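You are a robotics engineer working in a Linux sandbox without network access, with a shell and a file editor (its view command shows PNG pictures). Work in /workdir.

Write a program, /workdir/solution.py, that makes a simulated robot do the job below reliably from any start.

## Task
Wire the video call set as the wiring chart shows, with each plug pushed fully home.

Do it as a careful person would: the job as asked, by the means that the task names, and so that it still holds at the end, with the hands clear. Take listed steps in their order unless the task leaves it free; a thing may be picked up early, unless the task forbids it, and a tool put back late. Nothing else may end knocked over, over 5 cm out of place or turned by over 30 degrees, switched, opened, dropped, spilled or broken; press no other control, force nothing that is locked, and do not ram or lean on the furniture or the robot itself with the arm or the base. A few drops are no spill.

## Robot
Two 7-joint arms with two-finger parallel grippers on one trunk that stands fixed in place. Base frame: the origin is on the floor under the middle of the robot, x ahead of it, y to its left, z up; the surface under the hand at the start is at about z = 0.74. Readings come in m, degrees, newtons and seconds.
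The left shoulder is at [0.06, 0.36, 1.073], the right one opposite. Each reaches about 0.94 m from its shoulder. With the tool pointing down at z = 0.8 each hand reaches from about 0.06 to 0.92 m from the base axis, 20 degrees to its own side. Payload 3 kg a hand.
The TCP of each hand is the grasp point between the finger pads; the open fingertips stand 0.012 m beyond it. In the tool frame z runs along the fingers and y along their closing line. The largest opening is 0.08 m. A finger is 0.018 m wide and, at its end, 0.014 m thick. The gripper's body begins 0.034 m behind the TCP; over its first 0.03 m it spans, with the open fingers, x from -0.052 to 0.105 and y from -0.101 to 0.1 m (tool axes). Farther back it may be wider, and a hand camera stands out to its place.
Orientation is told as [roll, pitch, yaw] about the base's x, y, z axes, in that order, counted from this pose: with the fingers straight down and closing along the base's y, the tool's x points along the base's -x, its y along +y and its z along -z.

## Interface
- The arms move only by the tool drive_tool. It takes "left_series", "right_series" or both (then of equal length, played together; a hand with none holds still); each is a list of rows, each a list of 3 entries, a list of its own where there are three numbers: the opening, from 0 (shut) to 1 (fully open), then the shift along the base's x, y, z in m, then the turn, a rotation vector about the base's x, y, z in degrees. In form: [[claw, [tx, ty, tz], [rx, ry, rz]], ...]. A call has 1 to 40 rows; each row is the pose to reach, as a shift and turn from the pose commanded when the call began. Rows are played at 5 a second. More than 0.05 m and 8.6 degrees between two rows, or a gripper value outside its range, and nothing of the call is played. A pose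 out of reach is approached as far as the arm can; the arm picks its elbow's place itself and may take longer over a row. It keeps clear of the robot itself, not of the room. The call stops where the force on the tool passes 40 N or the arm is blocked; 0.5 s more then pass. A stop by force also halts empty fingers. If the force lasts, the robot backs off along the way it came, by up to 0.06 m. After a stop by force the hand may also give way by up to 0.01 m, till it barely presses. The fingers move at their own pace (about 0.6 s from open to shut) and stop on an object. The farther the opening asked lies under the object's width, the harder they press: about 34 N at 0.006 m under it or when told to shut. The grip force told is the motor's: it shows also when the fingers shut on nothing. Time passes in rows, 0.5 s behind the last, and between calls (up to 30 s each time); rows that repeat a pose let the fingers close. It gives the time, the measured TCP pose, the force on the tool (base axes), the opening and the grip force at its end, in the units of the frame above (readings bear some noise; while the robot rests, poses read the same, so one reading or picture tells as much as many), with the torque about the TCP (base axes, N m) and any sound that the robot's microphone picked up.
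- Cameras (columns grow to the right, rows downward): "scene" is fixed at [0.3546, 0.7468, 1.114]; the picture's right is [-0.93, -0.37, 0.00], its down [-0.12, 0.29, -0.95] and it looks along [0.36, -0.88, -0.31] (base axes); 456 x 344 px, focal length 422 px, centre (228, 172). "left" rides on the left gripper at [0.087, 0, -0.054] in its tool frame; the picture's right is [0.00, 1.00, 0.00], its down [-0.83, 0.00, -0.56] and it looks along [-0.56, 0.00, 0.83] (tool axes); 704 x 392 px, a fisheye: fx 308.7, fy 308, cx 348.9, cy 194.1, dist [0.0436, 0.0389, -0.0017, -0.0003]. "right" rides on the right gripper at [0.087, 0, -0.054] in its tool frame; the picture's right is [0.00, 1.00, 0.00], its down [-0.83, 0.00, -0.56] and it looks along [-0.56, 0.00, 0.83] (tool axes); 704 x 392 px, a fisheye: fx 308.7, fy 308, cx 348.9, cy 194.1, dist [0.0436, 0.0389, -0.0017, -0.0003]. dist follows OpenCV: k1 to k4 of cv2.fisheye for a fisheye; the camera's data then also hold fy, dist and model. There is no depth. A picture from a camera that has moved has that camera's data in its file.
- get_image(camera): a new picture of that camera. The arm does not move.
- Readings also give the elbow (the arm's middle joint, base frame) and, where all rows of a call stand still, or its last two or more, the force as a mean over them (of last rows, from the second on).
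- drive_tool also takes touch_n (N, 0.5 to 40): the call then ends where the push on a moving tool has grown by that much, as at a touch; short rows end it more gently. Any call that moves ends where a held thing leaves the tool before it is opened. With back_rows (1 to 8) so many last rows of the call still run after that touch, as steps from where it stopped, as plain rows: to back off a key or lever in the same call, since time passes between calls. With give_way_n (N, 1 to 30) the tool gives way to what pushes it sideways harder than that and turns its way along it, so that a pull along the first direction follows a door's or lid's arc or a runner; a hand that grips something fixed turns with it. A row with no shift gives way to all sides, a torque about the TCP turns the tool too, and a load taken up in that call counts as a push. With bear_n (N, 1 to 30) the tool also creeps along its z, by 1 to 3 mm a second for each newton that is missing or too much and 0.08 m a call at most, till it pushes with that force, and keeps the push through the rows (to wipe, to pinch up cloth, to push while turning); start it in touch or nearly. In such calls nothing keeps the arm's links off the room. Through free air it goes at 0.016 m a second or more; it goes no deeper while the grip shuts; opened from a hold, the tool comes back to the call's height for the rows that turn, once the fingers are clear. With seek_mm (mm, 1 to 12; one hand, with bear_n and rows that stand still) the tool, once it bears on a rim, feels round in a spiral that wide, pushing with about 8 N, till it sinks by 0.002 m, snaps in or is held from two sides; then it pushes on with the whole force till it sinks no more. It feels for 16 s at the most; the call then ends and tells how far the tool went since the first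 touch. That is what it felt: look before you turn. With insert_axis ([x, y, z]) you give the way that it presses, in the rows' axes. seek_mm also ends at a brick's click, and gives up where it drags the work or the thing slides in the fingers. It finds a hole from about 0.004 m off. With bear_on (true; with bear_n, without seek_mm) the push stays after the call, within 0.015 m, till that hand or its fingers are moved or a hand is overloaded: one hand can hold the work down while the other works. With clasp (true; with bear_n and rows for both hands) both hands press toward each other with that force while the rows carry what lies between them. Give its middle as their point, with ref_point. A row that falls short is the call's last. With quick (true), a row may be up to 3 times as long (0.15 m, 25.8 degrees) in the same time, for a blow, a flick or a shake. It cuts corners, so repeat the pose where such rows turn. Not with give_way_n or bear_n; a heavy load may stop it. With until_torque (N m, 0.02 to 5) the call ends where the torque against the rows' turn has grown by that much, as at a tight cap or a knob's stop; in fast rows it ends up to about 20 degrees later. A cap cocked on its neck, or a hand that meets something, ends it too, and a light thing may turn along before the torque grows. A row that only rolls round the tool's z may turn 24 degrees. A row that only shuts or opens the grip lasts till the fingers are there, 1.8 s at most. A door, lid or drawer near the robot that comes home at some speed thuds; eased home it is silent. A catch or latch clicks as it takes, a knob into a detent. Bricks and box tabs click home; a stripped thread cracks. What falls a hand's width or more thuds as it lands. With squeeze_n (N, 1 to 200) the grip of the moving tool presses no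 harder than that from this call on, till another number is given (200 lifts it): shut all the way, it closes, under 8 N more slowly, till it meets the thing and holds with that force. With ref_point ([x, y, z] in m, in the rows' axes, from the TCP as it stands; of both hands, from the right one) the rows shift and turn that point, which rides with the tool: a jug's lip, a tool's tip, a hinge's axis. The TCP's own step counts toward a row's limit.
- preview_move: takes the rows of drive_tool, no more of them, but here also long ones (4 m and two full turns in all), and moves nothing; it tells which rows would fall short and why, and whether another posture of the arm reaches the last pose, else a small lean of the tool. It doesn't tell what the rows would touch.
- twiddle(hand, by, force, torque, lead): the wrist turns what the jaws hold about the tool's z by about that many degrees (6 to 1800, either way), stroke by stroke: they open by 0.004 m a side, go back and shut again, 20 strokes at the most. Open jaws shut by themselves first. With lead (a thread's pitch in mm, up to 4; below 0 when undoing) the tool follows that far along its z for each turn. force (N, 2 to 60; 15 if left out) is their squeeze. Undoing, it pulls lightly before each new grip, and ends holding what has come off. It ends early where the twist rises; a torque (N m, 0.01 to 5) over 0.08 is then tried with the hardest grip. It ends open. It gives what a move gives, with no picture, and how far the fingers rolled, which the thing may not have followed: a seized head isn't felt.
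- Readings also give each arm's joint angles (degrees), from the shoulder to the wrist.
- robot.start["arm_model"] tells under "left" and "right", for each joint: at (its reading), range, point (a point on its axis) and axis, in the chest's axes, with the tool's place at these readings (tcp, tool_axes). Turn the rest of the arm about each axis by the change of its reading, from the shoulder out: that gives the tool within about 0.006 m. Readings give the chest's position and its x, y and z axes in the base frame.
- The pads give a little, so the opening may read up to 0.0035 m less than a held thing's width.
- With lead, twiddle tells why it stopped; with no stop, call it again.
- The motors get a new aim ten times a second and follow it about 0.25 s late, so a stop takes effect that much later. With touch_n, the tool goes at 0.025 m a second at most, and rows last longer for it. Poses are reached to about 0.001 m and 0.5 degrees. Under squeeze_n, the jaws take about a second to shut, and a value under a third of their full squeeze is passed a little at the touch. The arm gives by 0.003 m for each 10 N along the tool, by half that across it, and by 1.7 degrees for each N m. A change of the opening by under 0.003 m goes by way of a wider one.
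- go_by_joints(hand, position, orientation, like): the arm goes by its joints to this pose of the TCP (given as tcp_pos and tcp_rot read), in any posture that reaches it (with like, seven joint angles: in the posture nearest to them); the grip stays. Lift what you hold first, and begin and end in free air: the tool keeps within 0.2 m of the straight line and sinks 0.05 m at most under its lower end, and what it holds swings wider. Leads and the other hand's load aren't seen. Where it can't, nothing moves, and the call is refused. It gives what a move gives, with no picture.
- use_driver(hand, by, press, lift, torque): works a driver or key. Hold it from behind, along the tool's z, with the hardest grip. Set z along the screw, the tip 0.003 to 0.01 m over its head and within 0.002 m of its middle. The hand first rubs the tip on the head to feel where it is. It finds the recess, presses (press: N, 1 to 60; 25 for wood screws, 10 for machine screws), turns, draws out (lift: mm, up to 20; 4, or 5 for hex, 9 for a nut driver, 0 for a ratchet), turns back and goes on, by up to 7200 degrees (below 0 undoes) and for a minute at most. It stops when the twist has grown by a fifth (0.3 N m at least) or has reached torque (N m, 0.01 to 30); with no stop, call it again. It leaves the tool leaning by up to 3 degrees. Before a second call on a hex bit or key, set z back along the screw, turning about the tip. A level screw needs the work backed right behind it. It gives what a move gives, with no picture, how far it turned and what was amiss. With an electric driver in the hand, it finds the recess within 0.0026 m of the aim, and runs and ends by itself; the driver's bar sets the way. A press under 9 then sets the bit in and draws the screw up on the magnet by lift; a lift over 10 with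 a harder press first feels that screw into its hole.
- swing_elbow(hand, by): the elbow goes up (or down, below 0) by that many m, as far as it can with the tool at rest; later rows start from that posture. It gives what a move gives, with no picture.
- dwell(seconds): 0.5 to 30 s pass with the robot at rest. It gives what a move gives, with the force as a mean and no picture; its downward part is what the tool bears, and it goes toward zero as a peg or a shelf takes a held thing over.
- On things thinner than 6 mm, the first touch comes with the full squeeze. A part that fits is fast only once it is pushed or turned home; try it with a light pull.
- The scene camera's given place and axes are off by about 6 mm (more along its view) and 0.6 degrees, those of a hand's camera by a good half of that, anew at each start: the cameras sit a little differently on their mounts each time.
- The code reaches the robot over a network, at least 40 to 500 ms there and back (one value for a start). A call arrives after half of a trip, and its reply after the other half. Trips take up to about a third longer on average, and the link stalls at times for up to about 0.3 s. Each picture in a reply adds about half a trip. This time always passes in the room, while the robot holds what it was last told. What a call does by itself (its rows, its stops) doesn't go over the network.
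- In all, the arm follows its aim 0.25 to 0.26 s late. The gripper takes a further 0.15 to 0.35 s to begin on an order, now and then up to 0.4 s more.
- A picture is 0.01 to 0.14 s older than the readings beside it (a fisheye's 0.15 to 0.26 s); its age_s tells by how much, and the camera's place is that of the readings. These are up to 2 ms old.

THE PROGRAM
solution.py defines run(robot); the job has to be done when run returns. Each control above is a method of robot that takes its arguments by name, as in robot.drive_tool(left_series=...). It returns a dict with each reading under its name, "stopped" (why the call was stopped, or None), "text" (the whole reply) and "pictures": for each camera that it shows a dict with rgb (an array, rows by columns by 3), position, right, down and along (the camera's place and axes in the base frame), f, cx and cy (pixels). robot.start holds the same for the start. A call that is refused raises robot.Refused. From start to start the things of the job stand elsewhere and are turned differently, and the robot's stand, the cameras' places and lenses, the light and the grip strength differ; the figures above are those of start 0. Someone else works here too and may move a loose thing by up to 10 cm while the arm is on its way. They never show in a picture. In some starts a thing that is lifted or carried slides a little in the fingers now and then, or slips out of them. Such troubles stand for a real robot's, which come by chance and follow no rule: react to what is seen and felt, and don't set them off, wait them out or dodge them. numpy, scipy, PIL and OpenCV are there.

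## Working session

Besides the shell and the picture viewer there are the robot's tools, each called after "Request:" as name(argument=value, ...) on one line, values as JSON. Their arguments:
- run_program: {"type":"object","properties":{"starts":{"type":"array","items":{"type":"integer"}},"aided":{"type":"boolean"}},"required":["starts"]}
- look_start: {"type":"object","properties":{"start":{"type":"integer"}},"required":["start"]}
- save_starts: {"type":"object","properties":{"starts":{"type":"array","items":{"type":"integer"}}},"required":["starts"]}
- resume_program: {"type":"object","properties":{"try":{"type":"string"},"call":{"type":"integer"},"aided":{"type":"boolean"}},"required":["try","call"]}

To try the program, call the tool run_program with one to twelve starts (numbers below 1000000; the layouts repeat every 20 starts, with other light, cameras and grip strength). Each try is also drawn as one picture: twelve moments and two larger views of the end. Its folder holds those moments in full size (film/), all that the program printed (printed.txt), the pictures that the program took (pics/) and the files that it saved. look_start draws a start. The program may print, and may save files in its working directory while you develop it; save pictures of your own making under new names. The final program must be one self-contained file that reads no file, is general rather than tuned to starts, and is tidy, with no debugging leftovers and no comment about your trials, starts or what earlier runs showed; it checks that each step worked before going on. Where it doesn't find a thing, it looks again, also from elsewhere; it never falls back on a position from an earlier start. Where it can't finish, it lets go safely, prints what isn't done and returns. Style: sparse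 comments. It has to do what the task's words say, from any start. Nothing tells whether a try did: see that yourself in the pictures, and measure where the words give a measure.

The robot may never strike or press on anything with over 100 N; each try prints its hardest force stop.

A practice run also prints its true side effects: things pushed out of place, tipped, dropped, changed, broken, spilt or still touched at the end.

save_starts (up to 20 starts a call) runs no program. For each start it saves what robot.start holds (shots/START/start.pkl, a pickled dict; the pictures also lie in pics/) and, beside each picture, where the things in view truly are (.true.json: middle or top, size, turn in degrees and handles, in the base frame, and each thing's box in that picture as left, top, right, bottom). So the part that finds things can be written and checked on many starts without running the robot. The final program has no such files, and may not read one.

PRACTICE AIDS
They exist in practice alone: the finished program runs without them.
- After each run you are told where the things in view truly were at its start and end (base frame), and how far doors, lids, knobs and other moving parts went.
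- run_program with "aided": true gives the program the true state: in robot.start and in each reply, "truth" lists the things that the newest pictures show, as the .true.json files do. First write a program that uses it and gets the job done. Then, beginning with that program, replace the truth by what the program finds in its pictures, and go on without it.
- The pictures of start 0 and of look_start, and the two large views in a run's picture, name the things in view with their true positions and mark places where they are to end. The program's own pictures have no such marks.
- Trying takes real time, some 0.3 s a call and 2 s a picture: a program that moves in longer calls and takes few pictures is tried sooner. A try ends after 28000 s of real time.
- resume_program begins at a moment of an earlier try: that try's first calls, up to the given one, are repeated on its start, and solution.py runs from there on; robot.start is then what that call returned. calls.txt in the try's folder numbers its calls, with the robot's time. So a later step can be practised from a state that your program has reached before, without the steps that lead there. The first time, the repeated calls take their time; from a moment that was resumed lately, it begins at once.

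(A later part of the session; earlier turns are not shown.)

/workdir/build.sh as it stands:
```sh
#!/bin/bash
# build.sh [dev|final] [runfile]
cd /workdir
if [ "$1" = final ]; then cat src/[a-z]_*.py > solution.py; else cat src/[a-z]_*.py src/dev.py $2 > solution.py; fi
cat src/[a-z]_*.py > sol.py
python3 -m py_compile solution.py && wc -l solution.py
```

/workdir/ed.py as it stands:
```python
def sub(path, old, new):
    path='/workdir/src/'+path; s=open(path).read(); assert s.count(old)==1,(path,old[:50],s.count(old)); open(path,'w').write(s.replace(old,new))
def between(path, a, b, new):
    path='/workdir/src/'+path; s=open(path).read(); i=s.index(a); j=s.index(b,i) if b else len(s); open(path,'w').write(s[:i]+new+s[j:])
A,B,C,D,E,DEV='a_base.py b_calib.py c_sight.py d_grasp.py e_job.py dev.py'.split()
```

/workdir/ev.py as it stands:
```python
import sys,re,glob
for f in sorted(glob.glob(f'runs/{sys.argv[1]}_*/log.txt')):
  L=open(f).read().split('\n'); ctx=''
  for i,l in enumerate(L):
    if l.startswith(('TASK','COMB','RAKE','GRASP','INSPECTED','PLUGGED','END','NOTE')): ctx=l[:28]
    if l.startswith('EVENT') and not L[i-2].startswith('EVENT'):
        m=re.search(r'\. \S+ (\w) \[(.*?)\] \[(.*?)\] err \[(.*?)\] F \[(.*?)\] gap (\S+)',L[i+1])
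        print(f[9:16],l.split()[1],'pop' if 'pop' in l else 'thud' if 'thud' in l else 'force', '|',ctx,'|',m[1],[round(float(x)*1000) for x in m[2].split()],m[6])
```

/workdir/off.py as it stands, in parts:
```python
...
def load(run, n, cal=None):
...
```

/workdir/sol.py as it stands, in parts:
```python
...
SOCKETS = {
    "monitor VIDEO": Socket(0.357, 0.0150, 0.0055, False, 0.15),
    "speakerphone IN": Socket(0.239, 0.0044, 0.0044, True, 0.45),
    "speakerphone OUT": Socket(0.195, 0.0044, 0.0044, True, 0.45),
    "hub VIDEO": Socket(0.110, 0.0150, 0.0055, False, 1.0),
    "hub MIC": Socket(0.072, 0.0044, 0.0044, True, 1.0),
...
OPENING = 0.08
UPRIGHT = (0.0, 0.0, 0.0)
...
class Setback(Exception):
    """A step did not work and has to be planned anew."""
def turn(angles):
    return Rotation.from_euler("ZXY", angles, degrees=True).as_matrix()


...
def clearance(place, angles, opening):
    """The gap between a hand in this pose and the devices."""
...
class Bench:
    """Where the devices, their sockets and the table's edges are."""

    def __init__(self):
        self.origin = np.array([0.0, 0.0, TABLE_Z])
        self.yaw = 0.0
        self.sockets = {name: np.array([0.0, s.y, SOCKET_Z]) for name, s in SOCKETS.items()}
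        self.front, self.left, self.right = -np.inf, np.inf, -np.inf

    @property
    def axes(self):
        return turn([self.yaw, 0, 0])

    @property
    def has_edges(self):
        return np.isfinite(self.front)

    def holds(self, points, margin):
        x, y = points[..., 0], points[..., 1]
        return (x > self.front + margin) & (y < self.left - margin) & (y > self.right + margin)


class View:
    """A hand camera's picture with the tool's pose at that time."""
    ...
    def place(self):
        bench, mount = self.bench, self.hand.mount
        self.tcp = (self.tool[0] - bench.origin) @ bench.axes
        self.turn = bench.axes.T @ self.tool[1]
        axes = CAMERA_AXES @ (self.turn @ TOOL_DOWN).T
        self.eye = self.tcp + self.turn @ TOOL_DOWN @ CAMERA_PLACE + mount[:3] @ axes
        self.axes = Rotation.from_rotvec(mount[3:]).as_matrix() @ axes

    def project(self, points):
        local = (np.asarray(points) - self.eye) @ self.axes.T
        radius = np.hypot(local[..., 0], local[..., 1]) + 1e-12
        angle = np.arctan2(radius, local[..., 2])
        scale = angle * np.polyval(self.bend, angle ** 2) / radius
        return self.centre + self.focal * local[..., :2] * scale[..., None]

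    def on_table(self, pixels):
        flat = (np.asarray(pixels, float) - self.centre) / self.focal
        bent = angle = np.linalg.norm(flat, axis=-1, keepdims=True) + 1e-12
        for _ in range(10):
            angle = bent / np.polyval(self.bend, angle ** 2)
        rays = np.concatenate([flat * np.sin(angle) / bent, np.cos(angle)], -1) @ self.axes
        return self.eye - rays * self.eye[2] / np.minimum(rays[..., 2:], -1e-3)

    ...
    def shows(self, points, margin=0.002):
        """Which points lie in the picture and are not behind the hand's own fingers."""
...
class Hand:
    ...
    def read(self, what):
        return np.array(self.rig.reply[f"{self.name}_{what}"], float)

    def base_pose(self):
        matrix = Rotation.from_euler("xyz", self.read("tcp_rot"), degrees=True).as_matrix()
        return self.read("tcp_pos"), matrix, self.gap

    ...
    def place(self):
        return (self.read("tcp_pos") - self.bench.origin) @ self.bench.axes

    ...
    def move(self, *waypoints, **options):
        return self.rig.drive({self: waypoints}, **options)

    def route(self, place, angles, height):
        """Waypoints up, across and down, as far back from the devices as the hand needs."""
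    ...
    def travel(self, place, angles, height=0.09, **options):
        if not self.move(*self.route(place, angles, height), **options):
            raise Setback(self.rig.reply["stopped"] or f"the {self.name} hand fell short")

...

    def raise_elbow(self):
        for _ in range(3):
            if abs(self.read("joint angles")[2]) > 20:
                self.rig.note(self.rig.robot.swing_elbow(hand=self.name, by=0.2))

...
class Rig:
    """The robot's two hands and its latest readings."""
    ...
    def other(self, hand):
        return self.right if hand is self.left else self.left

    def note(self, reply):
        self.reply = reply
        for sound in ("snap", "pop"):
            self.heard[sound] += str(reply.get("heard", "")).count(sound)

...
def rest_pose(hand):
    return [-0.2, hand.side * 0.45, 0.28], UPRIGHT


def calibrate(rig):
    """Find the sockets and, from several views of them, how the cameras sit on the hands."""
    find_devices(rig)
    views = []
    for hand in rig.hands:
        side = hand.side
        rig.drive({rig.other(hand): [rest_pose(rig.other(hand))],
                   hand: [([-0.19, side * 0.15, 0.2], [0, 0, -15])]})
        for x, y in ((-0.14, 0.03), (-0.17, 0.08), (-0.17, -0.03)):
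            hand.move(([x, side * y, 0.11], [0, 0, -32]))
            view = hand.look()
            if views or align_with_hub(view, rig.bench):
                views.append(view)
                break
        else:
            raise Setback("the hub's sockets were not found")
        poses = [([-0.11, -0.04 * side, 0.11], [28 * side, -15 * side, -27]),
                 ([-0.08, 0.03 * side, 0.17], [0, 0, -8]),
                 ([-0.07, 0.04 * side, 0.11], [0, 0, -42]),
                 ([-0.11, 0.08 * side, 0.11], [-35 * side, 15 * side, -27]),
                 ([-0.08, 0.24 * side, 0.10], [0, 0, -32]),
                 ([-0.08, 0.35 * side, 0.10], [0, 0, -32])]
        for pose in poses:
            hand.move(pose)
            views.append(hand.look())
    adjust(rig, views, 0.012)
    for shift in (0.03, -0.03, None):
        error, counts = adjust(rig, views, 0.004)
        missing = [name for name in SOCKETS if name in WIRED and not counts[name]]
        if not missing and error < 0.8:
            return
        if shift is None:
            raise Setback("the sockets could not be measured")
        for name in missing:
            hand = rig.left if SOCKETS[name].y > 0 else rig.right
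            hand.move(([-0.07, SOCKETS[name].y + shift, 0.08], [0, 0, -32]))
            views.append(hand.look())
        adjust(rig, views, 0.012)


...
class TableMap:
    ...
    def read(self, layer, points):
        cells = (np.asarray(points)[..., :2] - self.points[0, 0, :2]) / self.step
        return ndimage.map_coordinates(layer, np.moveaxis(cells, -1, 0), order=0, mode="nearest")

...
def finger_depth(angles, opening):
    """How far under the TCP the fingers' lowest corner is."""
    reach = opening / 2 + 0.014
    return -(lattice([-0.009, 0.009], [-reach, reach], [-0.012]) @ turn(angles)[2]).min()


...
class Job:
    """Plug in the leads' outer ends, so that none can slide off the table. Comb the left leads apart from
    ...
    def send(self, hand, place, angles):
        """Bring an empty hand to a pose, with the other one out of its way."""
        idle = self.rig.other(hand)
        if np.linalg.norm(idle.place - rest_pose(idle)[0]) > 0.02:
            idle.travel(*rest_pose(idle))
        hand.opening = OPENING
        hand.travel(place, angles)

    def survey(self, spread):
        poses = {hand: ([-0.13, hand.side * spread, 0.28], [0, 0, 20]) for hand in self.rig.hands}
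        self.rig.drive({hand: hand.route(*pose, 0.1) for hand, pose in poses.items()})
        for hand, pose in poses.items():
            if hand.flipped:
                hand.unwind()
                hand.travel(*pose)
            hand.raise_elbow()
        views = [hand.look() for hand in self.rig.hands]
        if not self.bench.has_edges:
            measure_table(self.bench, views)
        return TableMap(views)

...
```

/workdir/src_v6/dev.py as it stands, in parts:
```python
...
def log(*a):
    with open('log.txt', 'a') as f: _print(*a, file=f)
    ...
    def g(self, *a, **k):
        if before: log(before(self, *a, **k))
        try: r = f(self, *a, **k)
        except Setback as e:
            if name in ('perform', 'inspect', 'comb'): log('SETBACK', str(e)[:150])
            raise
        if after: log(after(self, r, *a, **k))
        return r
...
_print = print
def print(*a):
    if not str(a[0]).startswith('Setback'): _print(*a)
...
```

```bash
cd /workdir; grep -v '^  \.' runs/025_start79/log.txt | cut -c1-250 | head -20; echo ...; sed -n '28,60p' runs/025_start79/log.txt | cut -c1-230; echo; sed -n '28,44p' runs/025_start79/calls.txt | cut -c1-200; python3 ev.py 025
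```

```text
adjust 0.156 [0.7478 0.108  0.7401] 0.019 mounts [ 0.0023 -0.0028 -0.0015 -0.0024  0.0009 -0.0062] [ 0.0008 -0.001   0.0027 -0.0008 -0.006   0.002 ] counts [2, 5, 6, 9, 10, 11, 10, 11, 10, 9, 6, 5, 2, 2] maxshift 0.0006
adjust 0.155 [0.7478 0.108  0.7401] -0.004 mounts [ 0.0024 -0.0028 -0.0015 -0.002   0.0011 -0.0062] [ 0.0007 -0.0008  0.0027 -0.0011 -0.0064  0.0021] counts [2, 5, 6, 9, 11, 11, 10, 11, 10, 10, 8, 5, 2, 2] maxshift 0.0007
...
  . view 12 right
  . 37.6 r [-0.0803 -0.2389  0.0985] [ -0.2  -0.1 -32.1] err [-0.3  1.1 -1.5] F [-0.7, 0.7, 0.0] gap 0.0797 J [ 38  34 -23 118 -50  -2  73]    
  . view 13 right
  . 39.1 r [-0.0771 -0.3499  0.1007] [  0.1   0.  -32.1] err [2.9 0.1 0.7] F [-1.1, -0.4, -0.2] gap 0.0797 J [ 28  33 -26 124 -53 -10  66]    
  . view 14 right
adjust 0.156 [0.7478 0.108  0.7401] 0.019 mounts [ 0.0023 -0.0028 -0.0015 -0.0024  0.0009 -0.0062] [ 0.0008 -0.001   0.0027 -0.0008 -0.006   0.002 ] counts [2, 5, 6, 9, 10, 11, 10, 11, 10, 9, 6, 5, 2, 2] maxshift 0.0006
adjust 0.155 [0.7478 0.108  0.7401] -0.004 mounts [ 0.0024 -0.0028 -0.0015 -0.002   0.0011 -0.0062] [ 0.0007 -0.0008  0.0027 -0.0011 -0.0064  0.0021] counts [2, 5, 6, 9, 11, 11, 10, 11, 10, 10, 8, 5, 2, 2] maxshift 0.0007
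  . 41.7 l [-0.1101  0.3733  0.1461] [  0.1  -0.1 -24.5] err [  19.9   93.3 -133.9] F [-0.3, -0.2, -0.6] gap 0.0801 J [   8   36  -34  103 -125  -33  119]  NOTOK  {'left hand out of reach, approached as far as the arm can': 'row 1
  . 41.7 r [-0.083  -0.3412  0.1287] [  0.1  -0.1 -24.4] err [  47.   -61.2 -151.3] F [0.0, 0.8, -1.4] gap 0.0797 J [  2  25   6 125 -43   8  48]  NOTOK  {'left hand out of reach, approached as far as the arm can': 'row 1 (row 1: 
  . 42.5 l [-0.118   0.3708  0.1512] [  0.2   0.4 -24.2] err [ 182.    70.8 -168.8] F [-0.1, 0.0, 0.7] gap 0.0801 J [   9   34  -35  105 -126  -32  120]  NOTOK  {'left hand out of reach, approached as far as the arm can': 'row 1 (
  . 43.5 l [-0.1185  0.3696  0.1507] [  0.1   0.4 -24.1] err [  11.5   89.6 -129.3] F [0.9, 0.0, 1.0] gap 0.0801 J [   9   34  -35  105 -126  -32  120]  NOTOK  {'left hand out of reach, approached as far as the arm can': 'row 1 (r
  . 43.5 r [-0.0915 -0.3314  0.1542] [ -0.1   0.1 -17.3] err [  38.5  -51.4 -125.8] F [-0.3, -0.2, -0.5] gap 0.0797 J [ -7  22  18 125 -29  20  36]  NOTOK  {'left hand out of reach, approached as far as the arm can': 'row 1 (row 1
  . 44.4 l [-0.1297  0.3663  0.1572] [ -0.5   0.  -23.8] err [ 170.3   66.3 -162.8] F [-0.2, 0.1, 0.4] gap 0.0801 J [  10   32  -36  108 -127  -32  119]  NOTOK  {'left hand out of reach, approached as far as the arm can': 'row 1 (
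  . 45.3 l [-0.1301  0.3658  0.1573] [ -0.4   0.1 -23.8] err [  -0.1   85.8 -122.7] F [-0.5, 0.2, 0.4] gap 0.0801 J [  10   32  -36  108 -127  -32  119]  NOTOK  {'left hand out of reach, approached as far as the arm can': 'row 1 (
  . 45.3 r [-0.1013 -0.3207  0.1784] [ 0.4  0.3 -9.9] err [  28.7  -40.7 -101.6] F [0.2, -0.1, 0.9] gap 0.0797 J [-11  19  25 122 -19  32  28]  NOTOK  {'left hand out of reach, approached as far as the arm can': 'row 1 (row 1: joi
  . 46.2 l [-0.1344  0.3644  0.1609] [ -0.4   0.5 -23.6] err [ 165.6   64.4 -159.1] F [0.8, -0.4, 0.8] gap 0.0801 J [  11   31  -37  108 -128  -32  120]  NOTOK  {'left hand out of reach, approached as far as the arm can': 'row 1 (
  . 47.0 l [-0.1352  0.3635  0.1609] [ -0.4   0.5 -23.5] err [  -5.2   83.5 -119.1] F [-0.4, 0.2, -0.8] gap 0.0801 J [  12   31  -37  109 -128  -32  120]  NOTOK  {'left hand out of reach, approached as far as the arm can': 'row 1 
  . 47.0 r [-0.1063 -0.3141  0.1983] [ 0.   0.1 -3.8] err [ 23.7 -34.1 -81.7] F [0.3, -0.3, -1.0] gap 0.0797 J [-11  19  27 118 -14  42  24]  NOTOK  {'left hand out of reach, approached as far as the arm can': 'row 1 (row 1: joint
  . 47.8 l [-0.1437  0.3606  0.1663] [ -0.4   0.5 -23.6] err [ 156.3   60.6 -153.7] F [1.4, 0.0, 0.1] gap 0.0801 J [  12   29  -38  111 -128  -32  120]  NOTOK  {'left hand out of reach, approached as far as the arm can': 'row 1 (r
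  . 48.8 l [-0.1444  0.3602  0.1665] [ -0.4   0.8 -23.2] err [ -14.4   80.2 -113.5] F [-0.4, 0.9, 0.4] gap 0.0801 J [  14   30  -40  111 -128  -32  120]  NOTOK  {'left hand out of reach, approached as far as the arm can': 'row 1 (
  . 48.8 r [-0.1123 -0.305   0.2184] [ 0.1 -0.1  2.1] err [ 17.7 -25.  -61.6] F [-0.2, 0.2, 0.1] gap 0.0797 J [-11  19  29 113 -11  53  23]  NOTOK  {'left hand out of reach, approached as far as the arm can': 'row 1 (row 1: joint 
  . 49.7 l [-0.1526  0.3575  0.1713] [ -0.4   0.8 -23.3] err [ 147.4   57.5 -148.7] F [-0.5, 0.1, -0.5] gap 0.0801 J [  16   28  -41  113 -129  -32  120]  NOTOK  {'left hand out of reach, approached as far as the arm can': 'row 1 
  . 50.5 l [-0.1532  0.3566  0.1711] [ -0.4   0.8 -23.2] err [ -23.2   76.6 -108.9] F [-0.2, 0.0, 0.7] gap 0.0801 J [  16   28  -41  113 -129  -32  120]  NOTOK  {'left hand out of reach, approached as far as the arm can': 'row 1 (
  . 50.5 r [-0.117  -0.297   0.2395] [-0.1 -0.1  8. ] err [ 13.  -17.  -40.5] F [0.5, 0.4, 0.5] gap 0.0797 J [-11  20  29 107  -8  63  22]  NOTOK  {'left hand out of reach, approached as far as the arm can': 'row 1 (row 1: joint 6
  . 51.3 l [-0.1569  0.3558  0.1737] [ -0.5   0.6 -22.9] err [ 143.1   55.8 -146.3] F [-0.3, 0.3, 0.5] gap 0.0801 J [  16   28  -42  113 -129  -32  120]  NOTOK  {'left hand out of reach, approached as far as the arm can': 'row 1 (
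  . 52.1 l [-0.1575  0.3548  0.1737] [ -0.5   0.6 -22.9] err [ -27.5   74.8 -106.3] F [0.3, 0.1, 0.4] gap 0.0801 J [  17   28  -42  114 -129  -32  120]  NOTOK  {'left hand out of reach, approached as far as the arm can': 'row 1 (r
  . 52.1 r [-0.1232 -0.2894  0.2598] [-0.1  0.  14.1] err [  6.8  -9.4 -20.2] F [0.2, -0.5, 0.3] gap 0.0797 J [-10  22  30 101  -6  73  22]  NOTOK  {'left hand out of reach, approached as far as the arm can': 'row 1 (row 1: joint 
  . 53.0 l [-0.1608  0.354   0.1757] [ -1.    0.9 -22.6] err [ 139.2   54.  -144.3] F [-0.1, 0.9, 0.6] gap 0.0801 J [  18   27  -43  114 -129  -32  120]  NOTOK  {'left hand out of reach, approached as far as the arm can': 'row 1 (
  . 53.8 l [-0.1613  0.353   0.1756] [ -1.    0.9 -22.6] err [ -31.3   73.  -104.4] F [0.1, -0.3, -0.1] gap 0.0801 J [  18   27  -43  114 -129  -32  120]  NOTOK  {'left hand out of reach, approached as far as the arm can': 'row 1 
  . 53.8 r [-0.1313 -0.2797  0.2799] [ 0.4 -0.1 20. ] err [-1.3  0.3 -0.1] F [0.9, 0.4, -0.1] gap 0.0797 J [-9 24 30 95 -5 83 22]  NOTOK  {'left hand out of reach, approached as far as the arm can': 'row 1 (row 1: joint 6, 7 at it
  . 54.6 l [-0.1647  0.352   0.1775] [ -0.9   0.9 -22.6] err [ 135.3   52.  -142.5] F [0.3, 0.3, -0.6] gap 0.0801 J [  19   26  -44  115 -129  -32  120]  NOTOK  {'left hand out of reach, approached as far as the arm can': 'row 1 (
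  . 55.5 l [-0.1658  0.3515  0.1777] [ -1.    0.9 -22.6] err [ -35.8   71.5 -102.3] F [0.9, 0.3, -0.1] gap 0.0801 J [  19   26  -44  115 -129  -32  120]  NOTOK  {'left hand out of reach, approached as far as the arm can': 'row 1 (
  . 55.5 r [-0.1313 -0.2801  0.2804] [-0.1  0.  20. ] err [-1.3 -0.1  0.4] F [-0.5, 0.9, 0.0] gap 0.0797 J [-9 24 30 95 -5 83 22]  NOTOK  {'left hand out of reach, approached as far as the arm can': 'row 1 (row 1: joint 6, 7 at it

28 37.7 s get_image
29 39.1 s drive_tool
30 39.2 s get_image
31 41.7 s drive_tool
32 42.5 s drive_tool
33 43.5 s drive_tool
34 44.4 s drive_tool
35 45.3 s drive_tool
36 46.2 s drive_tool
37 47.0 s drive_tool
38 47.8 s drive_tool
39 48.8 s drive_tool
40 49.7 s drive_tool
41 50.5 s drive_tool
42 51.3 s drive_tool
43 52.1 s drive_tool
44 53.0 s drive_tool
start68 80.0 force | GRASP left body cost 3.10 [- | l [-47, 329, 17] 0.0295
start69 436.9 force | COMB t=415.1 view 58 ['left' | l [-127, 323, 13] 0.0018
start72 738.4 force | GRASP left inserting cost 1. | l [-160, 46, 14] 0.0211
```

View /workdir/runs/025_start79/film.png

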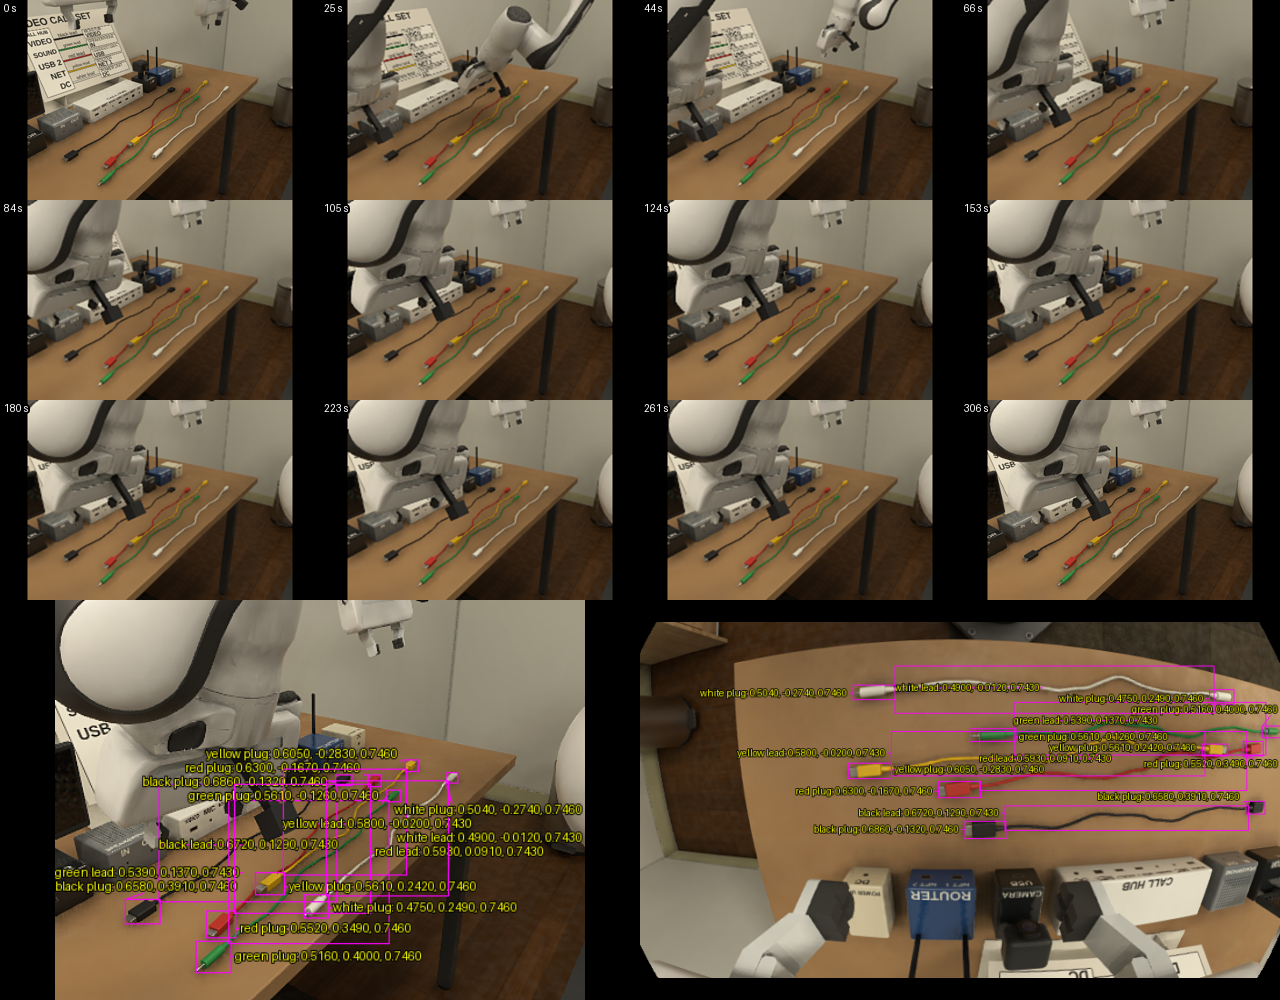

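```bash
cd /workdir && sed -n '1,24p' runs/025_start79/log.txt | grep -v view | sed -E 's/ err \[[^]]*\] F \[[^]]*\] gap \S+//' | cut -c1-330; python3 - <<'EOF'
import glob,re,numpy as np
for f in sorted(glob.glob('/workdir/runs/02[35]_*/log.txt')):
    L=open(f).read(); a=L.index('adjust')
    o=re.search(r'adjust \S+ \[(.*?)\]',L)[1].split()[:2]
    out=[]
    for part in (L[:a],L[a:]):
        for h in 'lr':
            J=np.array([[float(x) for x in m.split()] for m in re.findall(r'\. \S+ %s \[.*? J \[(.*?)\]'%h,part)])
            out.append(f"{h} J6min {J[:,5].min():4.0f} |J5| {abs(J[:,4]).max():4.0f}")
    print(f[14:25],[round(float(x),2) for x in o],' | '.join(out),'oor',L.count('out of reach'))
EOF
python3 -c "
import pickle
s=pickle.load(open('/workdir/shots/0/start.pkl','rb'))['arm_model']['left']; print(s['range'])"
```

```text
  . 2.2 r [-0.2007 -0.4514  0.2787] [0.  0.1 0. ] J [  9  -5  -8 133  -1  52   2]    
  . 2.2 l [-0.1909  0.1506  0.2015] [  0.1   0.  -14.9] J [  3   2  10 143 -10  21  21]    
  . 4.0 l [-0.1377  0.031   0.1112] [ -0.2   0.  -32.1] J [ 41  28 -25 124 -74   0  95]    
  . 8.3 l [-0.1101 -0.0409  0.1089] [ 27.9 -14.9 -27.1] J [ 42  32 -18 118 -49   7 107]    
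  . 11.1 l [-0.0801  0.0294  0.1682] [-0.1 -0.1 -7.7] J [  0  27  22 110 -20  39  34]    
  . 13.7 l [-0.0698  0.0391  0.1098] [ -0.   -0.1 -42. ] J [ 68  56 -63 114 -65 -26 110]    
  . 16.6 l [-0.1095  0.0804  0.1108] [-34.8  15.  -27.1] J [ 51  41 -48 113 -97 -24  85]    
  . 19.1 l [-0.0807  0.2405  0.1009] [ -0.    0.3 -32.1] J [ 26  38 -39 119 -79 -22  86]    
  . 20.7 l [-0.08    0.3523  0.0997] [ -0.    0.3 -32.1] J [  6  38 -30 113 -87 -25  81]    
  . 22.1 l [-0.1119  0.3762  0.1425] [  0.1  -0.1 -24.6] J [   7   36  -34  103 -125  -33  119]  NOTOK  {'left hand out of reach, approached as far as the arm can': 'row 2 (row 2: joint 6, 7 at its end (1 is at the shoulder); short by 0.02 m and 3.0 degrees)'}
  . 22.1 r [-0.1943 -0.3803  0.2575] [-0.2 -0.3 -3.6] J [ 13  -4  -3 136  -2  45  11]  NOTOK  {'left hand out of reach, approached as far as the arm can': 'row 2 (row 2: joint 6, 7 at its end (1 is at the shoulder); short by 0.02 m and 3.0 degrees)'}
  . 25.1 r [-0.1387 -0.0302  0.1084] [  0.2   0.1 -32. ] J [ 50  38 -13 106 -46  18  83]    
  . 27.5 r [-0.1071  0.0405  0.112 ] [-27.6  14.9 -27.3] J [ 52  48 -12  87 -30  27 102]    
  . 30.2 r [-0.0794 -0.0295  0.1709] [ 0.   0.3 -8.2] J [ 27  43  12  81 -16  51  45]    
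023_start40 [0.8, 0.01] l J6min   -6 |J5|   55 | r J6min   -6 |J5|   52 | l J6min   12 |J5|   38 | r J6min    8 |J5|   39 oor 0
023_start42 [0.8, 0.01] l J6min   -6 |J5|   56 | r J6min   -7 |J5|   54 | l J6min   14 |J5|   36 | r J6min   10 |J5|   34 oor 0
023_start43 [0.75, 0.11] l J6min  -18 |J5|   79 | r J6min  -13 |J5|   68 | l J6min    1 |J5|   40 | r J6min    2 |J5|   34 oor 0
023_start44 [0.75, 0.01] l J6min  -19 |J5|   81 | r J6min  -20 |J5|   81 | l J6min   -1 |J5|   24 | r J6min    1 |J5|   38 oor 0
023_start45 [0.8, -0.04] l J6min   -8 |J5|   49 | r J6min   -7 |J5|   60 | l J6min   19 |J5|   29 | r J6min    8 |J5|   46 oor 0
023_start49 [0.75, 0.01] l J6min  -21 |J5|   87 | r J6min  -17 |J5|   78 | l J6min    6 |J5|   48 | r J6min   -9 |J5|   40 oor 0
023_start50 [0.75, -0.04] l J6min  -17 |J5|   72 | r J6min  -24 |J5|   99 | l J6min   12 |J5|   40 | r J6min    6 |J5|   51 oor 0
023_start51 [0.8, 0.01] l J6min   -7 |J5|   50 | r J6min   -7 |J5|   51 | l J6min   15 |J5|   26 | r J6min    8 |J5|   44 oor 0
023_start53 [0.75, -0.04] l J6min  -16 |J5|   72 | r J6min  -19 |J5|   81 | l J6min   14 |J5|   33 | r J6min    2 |J5|   31 oor 0
023_start54 [0.8, -0.04] l J6min   -6 |J5|   50 | r J6min   -7 |J5|   54 | l J6min   17 |J5|   21 | r J6min    9 |J5|   30 oor 0
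023_start55 [0.7, 0.11] l J6min  -22 |J5|   99 | r J6min   -3 |J5|  110 | l J6min   -1 |J5|   61 | r J6min    6 |J5|   32 oor 0
023_start56 [0.8, -0.04] l J6min   -7 |J5|   51 | r J6min   -8 |J5|   56 | l J6min   18 |J5|   18 | r J6min    4 |J5|   34 oor 0
025_start61 [0.75, 0.01] l J6min  -20 |J5|   86 | r J6min  -16 |J5|   74 | l J6min    9 |J5|   43 | r J6min    9 |J5|   41 oor 0
025_start64 [0.75, 0.01] l J6min  -22 |J5|   84 | r J6min  -23 |J5|   86 | l J6min   -1 |J5|   37 | r J6min    6 |J5|   46 oor 0
025_start66 [0.75, -0.09] l J6min  -12 |J5|   54 | r J6min  -26 |J5|   99 | l J6min   14 |J5|   25 | r J6min    0 |J5|   50 oor 0
025_start67 [0.75, -0.04] l J6min  -18 |J5|   74 | r J6min  -22 |J5|   94 | l J6min   14 |J5|   25 | r J6min    5 |J5|   40 oor 0
025_start68 [0.7, -0.04] l J6min   -2 |J5|  124 | r J6min  -22 |J5|   87 | l J6min    8 |J5|   42 | r J6min    0 |J5|   70 oor 0
025_start69 [0.75, 0.01] l J6min  -17 |J5|   79 | r J6min  -18 |J5|   78 | l J6min    8 |J5|   35 | r J6min    7 |J5|   34 oor 0
025_start72 [0.8, 0.01] l J6min   -7 |J5|   56 | r J6min   -7 |J5|   54 | l J6min   17 |J5|   31 | r J6min   14 |J5|   41 oor 0
025_start73 [0.75, -0.04] l J6min  -16 |J5|   71 | r J6min  -20 |J5|   81 | l J6min   14 |J5|   28 | r J6min    5 |J5|   38 oor 0
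025_start74 [0.8, -0.04] l J6min   -7 |J5|   51 | r J6min   -8 |J5|   56 | l J6min   16 |J5|   30 | r J6min    9 |J5|   38 oor 0
025_start77 [0.8, 0.01] l J6min   -8 |J5|   54 | r J6min   -7 |J5|   54 | l J6min   13 |J5|   35 | r J6min   14 |J5|   43 oor 0
025_start78 [0.7, 0.06] l J6min  -26 |J5|   87 | r J6min   -1 |J5|  122 | l J6min   -1 |J5|   59 | r J6min    3 |J5|   58 oor 0
025_start79 [0.75, 0.11] l J6min  -33 |J5|  125 | r J6min  -10 |J5|   53 | l J6min  -33 |J5|  134 | r J6min    8 |J5|   43 oor 482
[[-164.0, 164.0], [-99.0, 99.0], [-164.0, 164.0], [6.0, 174.0], [-164.0, 164.0], [-33.0, 179.0], [-209.0, 119.0]]
```

```bash
cd /workdir; cat origins.json | head -c 700; echo; cat > k1.py <<'EOF'
import pickle, numpy as np, json, sys, types
from scipy.spatial.transform import Rotation as R
from scipy.optimize import least_squares
import sol as S
st=pickle.load(open('shots/0/start.pkl','rb'))
def fk(name,q):
    m=st['arm_model'][name]; p=np.array(m['tcp'],float); A=np.array(m['tool_axes'],float).T
    for i in range(6,-1,-1):
        r=R.from_rotvec(np.radians(q[i]-m['at'][i])*np.array(m['axis'][i])).as_matrix(); c=np.array(m['point'][i])
        p=c+r@(p-c); A=r@A
    return p+st['chest position'],A
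def beta(name,place,angles):
    """in-plane wrist angle with the elbow up"""
    M=S.turn(angles)@S.TOOL_DOWN; best=None
    for j5 in (0,60,-60,130,-130):
        q0=np.array(st[name+'_joint angles'],float); q0[4]=j5; q0[6]-=j5; q0[5]=25
        def f(q):
            p,A=fk(name,q); return np.r_[(p-place)*10,R.from_matrix(A@M.T).as_rotvec(),q[2]*.003]
        r=least_squares(f,q0,bounds=([-164,-99,-164,6,-200,0,-300],[164,99,164,174,200,179,300]))
        if r.cost<1e-5: return r.x
        if best is None or r.cost<best.cost: best=r
    return best.x
rig=S.Rig(types.SimpleNamespace(start=st))
def view(hand,place,angles):
    v=S.View(hand,st['pictures'][hand.name]); v.tool=(rig.bench.origin+place,S.turn(angles),0.08); v.place(); return v
def visible(v,p):
    s=p-v.eye; d=np.linalg.norm(s); return d<=.3 and s[0]>=.55*d and v.shows(p,.005)
def accuracy(poses):
    b=rig.bench; b.origin=np.array([.75,0,.74]); b.yaw=0
    for h in rig.hands: h.mount=np.zeros(6)
    devs=sorted({n.split()[0] for n in S.SOCKETS}-{'hub'})
    V=[view(h,np.array(p,float),a) for h in rig.hands for p,a in poses(h.side)]
    seen=[[n for n,p in b.sockets.items() if visible(v,p)] for v in V]
    last=view(rig.left,np.array([-.15,.1,.064]),[0,0,-12]); pix=last.project([-.15,.1,0.0])
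    T=[v.tool for v in V]
    def f(x):
        rig.left.mount,rig.right.mount=x[:6],x[6:12]; b.origin=np.array([.75,0,.74])+x[12:15]; b.yaw=np.degrees(x[15])
        sh=dict(zip(devs,x[16:26].reshape(-1,2)),hub=(0,0)); P={n:np.array([sh[n.split()[0]][0],s.y+sh[n.split()[0]][1],.026]) for n,s in S.SOCKETS.items()}
        e=[]
        for v,ns,t,d in zip(V,seen,T,x[26:].reshape(-1,6)):
            v.tool=(t[0]+d[:3],R.from_rotvec(d[3:]).as_matrix()@t[1],.08); v.place()
            if ns: e.append(v.project([P[n] for n in ns]).ravel()/.3)
        last.place(); g=b.origin+b.axes@last.on_table(pix)
        out=np.r_[g[:2],np.concatenate([b.origin+b.axes@P[n] for n in ('monitor VIDEO','hub USB 1','power DC')])]
        return np.concatenate(e+[x[:12]/.004,x[16:26]/.001,(x[26:].reshape(-1,6)/([.0001]*3+[.0008]*3)).ravel()]),out
    n=26+6*len(V); r0,o0=f(np.zeros(n)); D=[f(1e-6*e) for e in np.eye(n)]
    J=np.array([(r-r0)/1e-6 for r,_ in D]).T; G=np.array([(o-o0)/1e-6 for _,o in D]).T
    print('seen',[len(s) for s in seen],'counts',[sum(n in s for s in seen) for n in S.SOCKETS])
    print('sd mm plug xy | mon | hub | dc',(np.sqrt(np.diag(G@np.linalg.inv(J.T@J)@G.T))*1e3).round(2))
    print('clear',[round(min(S.clearance(np.array(p,float),a,.08) for p,a in pair),3) for pair in zip(poses(1),poses(-1))], 'low', [round(p[2]-S.finger_depth(a,.08),3) for p,a in poses(1)], 'eye z',[round(v.eye[2],3) for v in V[:len(V)//2]])
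def wrists(poses,origins=((.7,.11),(.7,-.11))):
    for o in origins:
        Q=[beta('left',np.r_[o,.74]+p,a) for p,a in poses(1)]
        print(o,'J5,J6,J7',' '.join(f"({q[4]:.0f},{q[5]:.0f},{q[6]:.0f})" for q in Q))
old=lambda s:[([-.14,.03*s,.11],[0,0,-32]),([-0.11,-0.04*s,0.11],[28*s,-15*s,-27]),([-0.08,0.03*s,0.17],[0,0,-8]),([-0.07,0.04*s,0.11],[0,0,-42]),([-0.11,0.08*s,0.11],[-35*s,15*s,-27]),([-0.08,0.24*s,0.10],[0,0,-32]),([-0.08,0.35*s,0.10],[0,0,-32])]
if __name__=='__main__':
    print(fk('left',st['left_joint angles']))
    accuracy(old); wrists(old,((.7,.11),(.7,-.11),(.8,0)))
    new=lambda s:[([-.11,.03*s,.13],[0,0,-18]),([-0.09,-0.04*s,0.12],[28*s,-20*s,-15]),([-0.07,0.03*s,0.17],[0,0,0]),([-0.05,0.0*s,0.11],[0,0,-22]),([-0.09,0.08*s,0.12],[-35*s,20*s,-12]),([-0.06,0.24*s,0.10],[0,0,-15]),([-0.06,0.35*s,0.10],[0,0,-15])]
    accuracy(new); wrists(new)
EOF
python3 k1.py
```

```text
{"0": [0.7977000000000001, 0.0082], "1": [0.7477, 0.0082], "2": [0.7977000000000001, 0.0082], "3": [0.7477, 0.1082], "4": [0.7477, 0.0082], "5": [0.7977000000000001, -0.041800000000000004], "6": [0.7477, -0.0918], "7": [0.7477, -0.041800000000000004], "8": [0.6977, -0.041800000000000004], "9": [0.7477, 0.0082], "10": [0.7477, -0.041800000000000004], "11": [0.7977000000000001, 0.0082], "12": [0.7977000000000001, 0.0082], "13": [0.7477, -0.041800000000000004], "14": [0.7977000000000001, -0.041800000000000004], "15": [0.6977, 0.1082], "16": [0.7977000000000001, -0.041800000000000004], "17": [0.7977000000000001, 0.0082], "18": [0.6977, 0.0582], "19": [0.7477, 0.1082]}
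(array([0.63445035, 0.2032409 , 1.00700258]), array([[-9.99999845e-01, -3.83040654e-04, -4.04988852e-04],
       [-3.83040407e-04,  9.99999932e-01, -6.80595761e-07],
       [ 4.04989081e-04, -5.25468560e-07, -9.99999923e-01]]))
seen [7, 8, 7, 10, 7, 6, 3, 7, 8, 7, 10, 7, 7, 4] counts [2, 5, 6, 9, 10, 11, 10, 11, 10, 9, 6, 5, 2, 2]
sd mm plug xy | mon | hub | dc [0.2  0.2  0.43 0.27 0.32 0.19 0.18 0.32 0.47 0.32 0.32]
clear [np.float64(0.121), np.float64(0.073), np.float64(0.089), np.float64(0.055), np.float64(0.068), np.float64(0.066), np.float64(0.066)] low [np.float64(0.095), np.float64(0.082), np.float64(0.157), np.float64(0.095), np.float64(0.082), np.float64(0.085), np.float64(0.085)] eye z [np.float64(0.11), np.float64(0.118), np.float64(0.211), np.float64(0.092), np.float64(0.118), np.float64(0.1), np.float64(0.1)]
(0.7, 0.11) J5,J6,J7 (-99,10,115) (-77,13,130) (-6,32,26) (-121,13,134) (-106,1,77) (-126,0,118) (114,1,-116)
(0.7, -0.11) J5,J6,J7 (-63,23,98) (-48,30,117) (-7,45,44) (-81,24,110) (-65,14,56) (-89,9,104) (-110,3,114)
(0.8, 0) J5,J6,J7 (-64,15,86) (-47,22,105) (-5,47,30) (-83,15,101) (-55,7,34) (-70,2,73) (-74,0,65)
seen [8, 7, 6, 9, 7, 6, 3, 8, 7, 6, 9, 8, 7, 4] counts [2, 4, 7, 8, 9, 11, 10, 11, 9, 8, 7, 4, 3, 2]
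sd mm plug xy | mon | hub | dc [0.27 0.18 0.39 0.24 0.38 0.26 0.15 0.38 0.41 0.28 0.38]
clear [np.float64(0.096), np.float64(0.066), np.float64(0.079), np.float64(0.05), np.float64(0.062), np.float64(0.043), np.float64(0.048)] low [np.float64(0.116), np.float64(0.088), np.float64(0.158), np.float64(0.096), np.float64(0.089), np.float64(0.086), np.float64(0.086)] eye z [np.float64(0.154), np.float64(0.148), np.float64(0.224), np.float64(0.127), np.float64(0.153), np.float64(0.13), np.float64(0.13)]
(0.7, 0.11) J5,J6,J7 (-28,13,47) (-19,2,75) (0,44,21) (-36,13,55) (-52,18,27) (-1,10,2) (11,12,-20)
(0.7, -0.11) J5,J6,J7 (-24,29,61) (-23,20,94) (0,56,38) (-27,31,62) (-37,35,31) (-18,17,38) (-13,12,23)
```

```bash
cd /workdir && cat > k2.py <<'EOF'
from k1 import *
new=lambda s:[([-.12,.03*s,.13],[0,0,-16]),([-0.09,-0.04*s,0.12],[28*s,-18*s,-8]),([-0.07,0.03*s,0.16],[0,0,0]),([-0.05,0.0*s,0.11],[0,0,-23]),([-0.09,0.08*s,0.12],[-35*s,18*s,-12]),([-0.065,0.24*s,0.09],[0,0,-14]),([-0.065,0.35*s,0.09],[0,0,-14])]
accuracy(new); wrists(new,((.7,.11),(.7,-.04)))
wrists(lambda s:[([-.19,.15,.2],[0,0,-15]),([-.19,.15,.2],[0,0,-5]),([-.15,.08,.13],[0,0,-16]),([-.15,-.03,.13],[0,0,-16]),([-.2,.45,.28],[0,0,0]),([-.3,.3,.32],[0,0,0])],((.7,.11),))
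for p,a in new(1):
    v=view(rig.left,np.array(p,float),a); print(v.project([0,p[1],.026]).round(), end=' ')
print()
for p,a in old(1):
    v=view(rig.left,np.array(p,float),a); print(v.project([0,p[1],.026]).round(), end=' ')
v=view(rig.left,np.array([-.15,.1,.064]),[0,0,-12]); print('last look',v.project([-.15,.1,0.006]).round())
EOF
python3 k2.py
```

```text
seen [7, 6, 7, 9, 7, 6, 3, 7, 7, 7, 9, 8, 7, 4] counts [2, 4, 6, 9, 9, 11, 10, 11, 9, 9, 6, 3, 3, 2]
sd mm plug xy | mon | hub | dc [0.27 0.18 0.39 0.25 0.38 0.25 0.15 0.38 0.41 0.29 0.38]
clear [np.float64(0.104), np.float64(0.061), np.float64(0.074), np.float64(0.05), np.float64(0.06), np.float64(0.047), np.float64(0.053)] low [np.float64(0.116), np.float64(0.091), np.float64(0.148), np.float64(0.095), np.float64(0.09), np.float64(0.076), np.float64(0.076)] eye z [np.float64(0.158), np.float64(0.159), np.float64(0.214), np.float64(0.126), np.float64(0.153), np.float64(0.121), np.float64(0.121)]
(0.7, 0.11) J5,J6,J7 (-23,15,43) (16,10,43) (0,43,21) (-40,12,58) (-47,17,22) (-1,10,2) (11,12,-19)
(0.7, -0.04) J5,J6,J7 (-23,25,55) (-1,18,69) (0,50,33) (-33,24,63) (-38,28,27) (-15,14,29) (-6,11,10)
(0.7, 0.11) J5,J6,J7 (-10,18,21) (-2,32,14) (-26,11,41) (-27,17,54) (0,52,-24) (0,62,-8)
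[349. 241.] [334. 237.] [349. 224.] [349. 191.] [377. 217.] [349. 255.] [349. 255.] 
[349. 219.] [310. 202.] [349. 199.] [349. 155.] [404. 193.] [349. 204.] [349. 204.] last look [349. 193.]
```

```bash
cd /workdir && cat > _p.py <<'EOF'
from ed import *
between(A,'''    @property
    def flipped''','    def raise_elbow','''    def go(self, place, angles):
        """Bring the empty hand to a pose, first unwinding an arm whose shoulder or wrist has turned over."""
        joints = self.read("joint angles")
        if abs(joints[[0, 4]]).max() > 100 or joints[5] < -15:
            self.unwind()
        if np.linalg.norm(self.place - place) > 0.02 or abs(self.angles - angles).max() > 3:
            self.travel(place, angles)

    def unwind(self):
        free = np.array([-0.3, self.side * 0.3, 0.32])
        if not self.move(*self.route(free, UPRIGHT, 0.09)):
            self.move(*self.route(free, self.angles, 0.09))
        if self.rig.reply["stopped"]:
            raise Setback(self.rig.reply["stopped"])
        position = (self.bench.origin + self.bench.axes @ free).tolist()
        with suppress(self.rig.robot.Refused):
            self.rig.note(self.rig.robot.go_by_joints(hand=self.name, position=position, orientation=[0, 0, 0],
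                                                      like=self.easy_posture))
            self.aim, self.yaw = self.base_pose()[:2], 0.0

''')
sub(B,"hand: [([-0.19, side * 0.15, 0.2], [0, 0, -15])]})","hand: [([-0.19, side * 0.15, 0.2], [0, 0, -5])]})")
sub(B,'''        for x, y in ((-0.14, 0.03), (-0.17, 0.08), (-0.17, -0.03)):
            hand.move(([x, side * y, 0.11], [0, 0, -32]))''','''        for x, y in ((-0.12, 0.03), (-0.15, 0.08), (-0.15, -0.03)):
            hand.move(([x, side * y, 0.13], [0, 0, -16]))''')
between(B,"        poses = [([-0.11, -0.04","        for pose in poses",'''        poses = [([-0.09, -0.04 * side, 0.12], [28 * side, -18 * side, -8]),
                 ([-0.07, 0.03 * side, 0.16], UPRIGHT),
                 ([-0.05, 0.0, 0.11], [0, 0, -23]),
                 ([-0.09, 0.08 * side, 0.12], [-35 * side, 18 * side, -12]),
                 ([-0.065, 0.24 * side, 0.09], [0, 0, -14]),
                 ([-0.065, 0.35 * side, 0.09], [0, 0, -14])]
''')
sub(B,'''            hand.move(([-0.07, SOCKETS[name].y + shift, 0.08], [0, 0, -32]))''','''            rig.other(hand).go(*rest_pose(rig.other(hand)))
            hand.move(([-0.06, SOCKETS[name].y + shift, 0.075], [0, 0, -14]))''')
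sub(E,'''        if np.linalg.norm(idle.place - rest_pose(idle)[0]) > 0.02:
            idle.travel(*rest_pose(idle))
        hand.opening = OPENING
        hand.travel(place, angles)
''','''        idle.go(*rest_pose(idle))
        hand.opening = OPENING
        hand.go(place, angles)
''')
sub(E,'''            if hand.flipped:
                hand.unwind()
                hand.travel(*pose)
''','''            hand.go(*pose)
''')
EOF
python3 _p.py && cat > t7.py <<'EOF'


def run(robot):
    robot.start.setdefault("arm_model", {n: {"point": [[0.06, s * 0.36, 0.0]]} for n, s in (("left", 1), ("right", -1))})
    job = Job(robot); rig = job.rig
    job.bench.origin = np.array([0.7478, 0.108, 0.7401])
    for hand in rig.hands: hand.easy_posture = [9.1, 11.8, 6.5, 113.1, -1.6, 55.2, 16.4]
    for _ in range(3):
        try:
            job.survey(0.28); break
        except Setback as e: _print(e)
    for hand in rig.hands: _print(hand.place, hand.angles, hand.read("joint angles"))
EOF
./build.sh dev t7.py
```

```text
1436 solution.py
```

Request:
resume_program(try="025_start79", call=30)

```text
start 79: the program ran to its end; ended at 53 s after 11 calls; force stops 0; side effects: none; picture: runs/026_start79/film.png
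truly, at the start (base frame, m): black lead middle [0.672, 0.129, 0.743]; black plug middle [0.686, -0.132, 0.746], turned -177.0 degrees; black plug middle [0.658, 0.391, 0.746], turned 3.0 degrees; green lead middle [0.539, 0.137, 0.743]; green plug middle [0.561, -0.126, 0.746], turned -175.0 degrees; green plug middle [0.516, 0.4, 0.746], turned 5.0 degrees; red lead middle [0.593, 0.091, 0.743]; red plug middle [0.552, 0.349, 0.746], turned 9.0 degrees; red plug middle [0.63, -0.167, 0.746], turned -172.0 degrees; yellow lead middle [0.58, -0.02, 0.743]; yellow plug middle [0.561, 0.242, 0.746], turned 1.0 degrees; yellow plug middle [0.605, -0.283, 0.746], turned -176.0 degrees; white lead middle [0.49, -0.012, 0.743]; white plug middle [0.475, 0.249, 0.746], turned 3.0 degrees; white plug middle [0.504, -0.274, 0.746], turned -177.0 degrees
truly, at the end (base frame, m): black lead middle [0.672, 0.129, 0.743]; black plug middle [0.686, -0.132, 0.746], turned -177.0 degrees; black plug middle [0.658, 0.391, 0.746], turned 3.0 degrees; green lead middle [0.539, 0.137, 0.743]; green plug middle [0.561, -0.126, 0.746], turned -175.0 degrees; green plug middle [0.516, 0.4, 0.746], turned 5.0 degrees; red lead middle [0.593, 0.091, 0.743]; red plug middle [0.552, 0.349, 0.746], turned 9.0 degrees; red plug middle [0.63, -0.167, 0.746], turned -172.0 degrees; yellow lead middle [0.58, -0.02, 0.743]; yellow plug middle [0.561, 0.242, 0.746], turned 1.0 degrees; yellow plug middle [0.605, -0.283, 0.746], turned -176.0 degrees; white lead middle [0.49, -0.012, 0.743]; white plug middle [0.475, 0.249, 0.746], turned 3.0 degrees; white plug middle [0.504, -0.274, 0.746], turned -177.0 degrees
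[-0.1314  0.2798  0.2804] [ 0.1319  0.1881 19.9001] [ -5.9  16.2   3.7 102.   -2.   81.7  -1.4]
[-0.1316 -0.2809  0.2807] [ 0.1979  0.2821 19.9003] [-9.2 23.5 30.4 95.3 -4.5 83.  22. ]
```

```bash
cd /workdir; grep -A4 -m1 '^EVENT' runs/025_start69/log.txt | cut -c1-260; cat > t7.py <<'EOF'


def run(robot):
    job = Job(robot); rig = job.rig
    calibrate(rig)
    job.survey(0.28)
EOF
./build.sh dev t7.py
```

```text
EVENT 436.9 None stopped in row 12 (right hand): the force on the tool passed its limit at 40 N (the readings are from after th
  . 436.9 l [-0.1271  0.3226  0.0126] [-0.  -0.1 -0.3] err [-33.2 -18.4  -1.1] F [0.0, 0.4, 1.4] gap 0.0018 J [-12  36  13 122 -20  24  17] {'touch_n': 7} NOTOK stopped in row 12 (right hand): the force on the tool passed its limit at 40 N (the readings are fr
EVENT 436.9 None stopped in row 12 (right hand): the force on the tool passed its limit at 40 N (the readings are from after th
  . 436.9 r [-0.1276 -0.275   0.0127] [-0.   0.   0.1] err [-33.9  19.6  -1. ] F [0.9, 2.5, 0.1] gap 0.0015 J [  1  36   8 120 -11  24  17] {'touch_n': 7} NOTOK stopped in row 12 (right hand): the force on the tool passed its limit at 40 N (the readings are fr
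  . 438.6 l [-0.1192  0.2667  0.0251] [-0.  -0.1 -0.3] err [-0.1 -0.9  0.5] F [-0.3, 0.1, -0.8] gap 0.0018 J [ -7  36  14 120 -19  26  22]    
1430 solution.py
```

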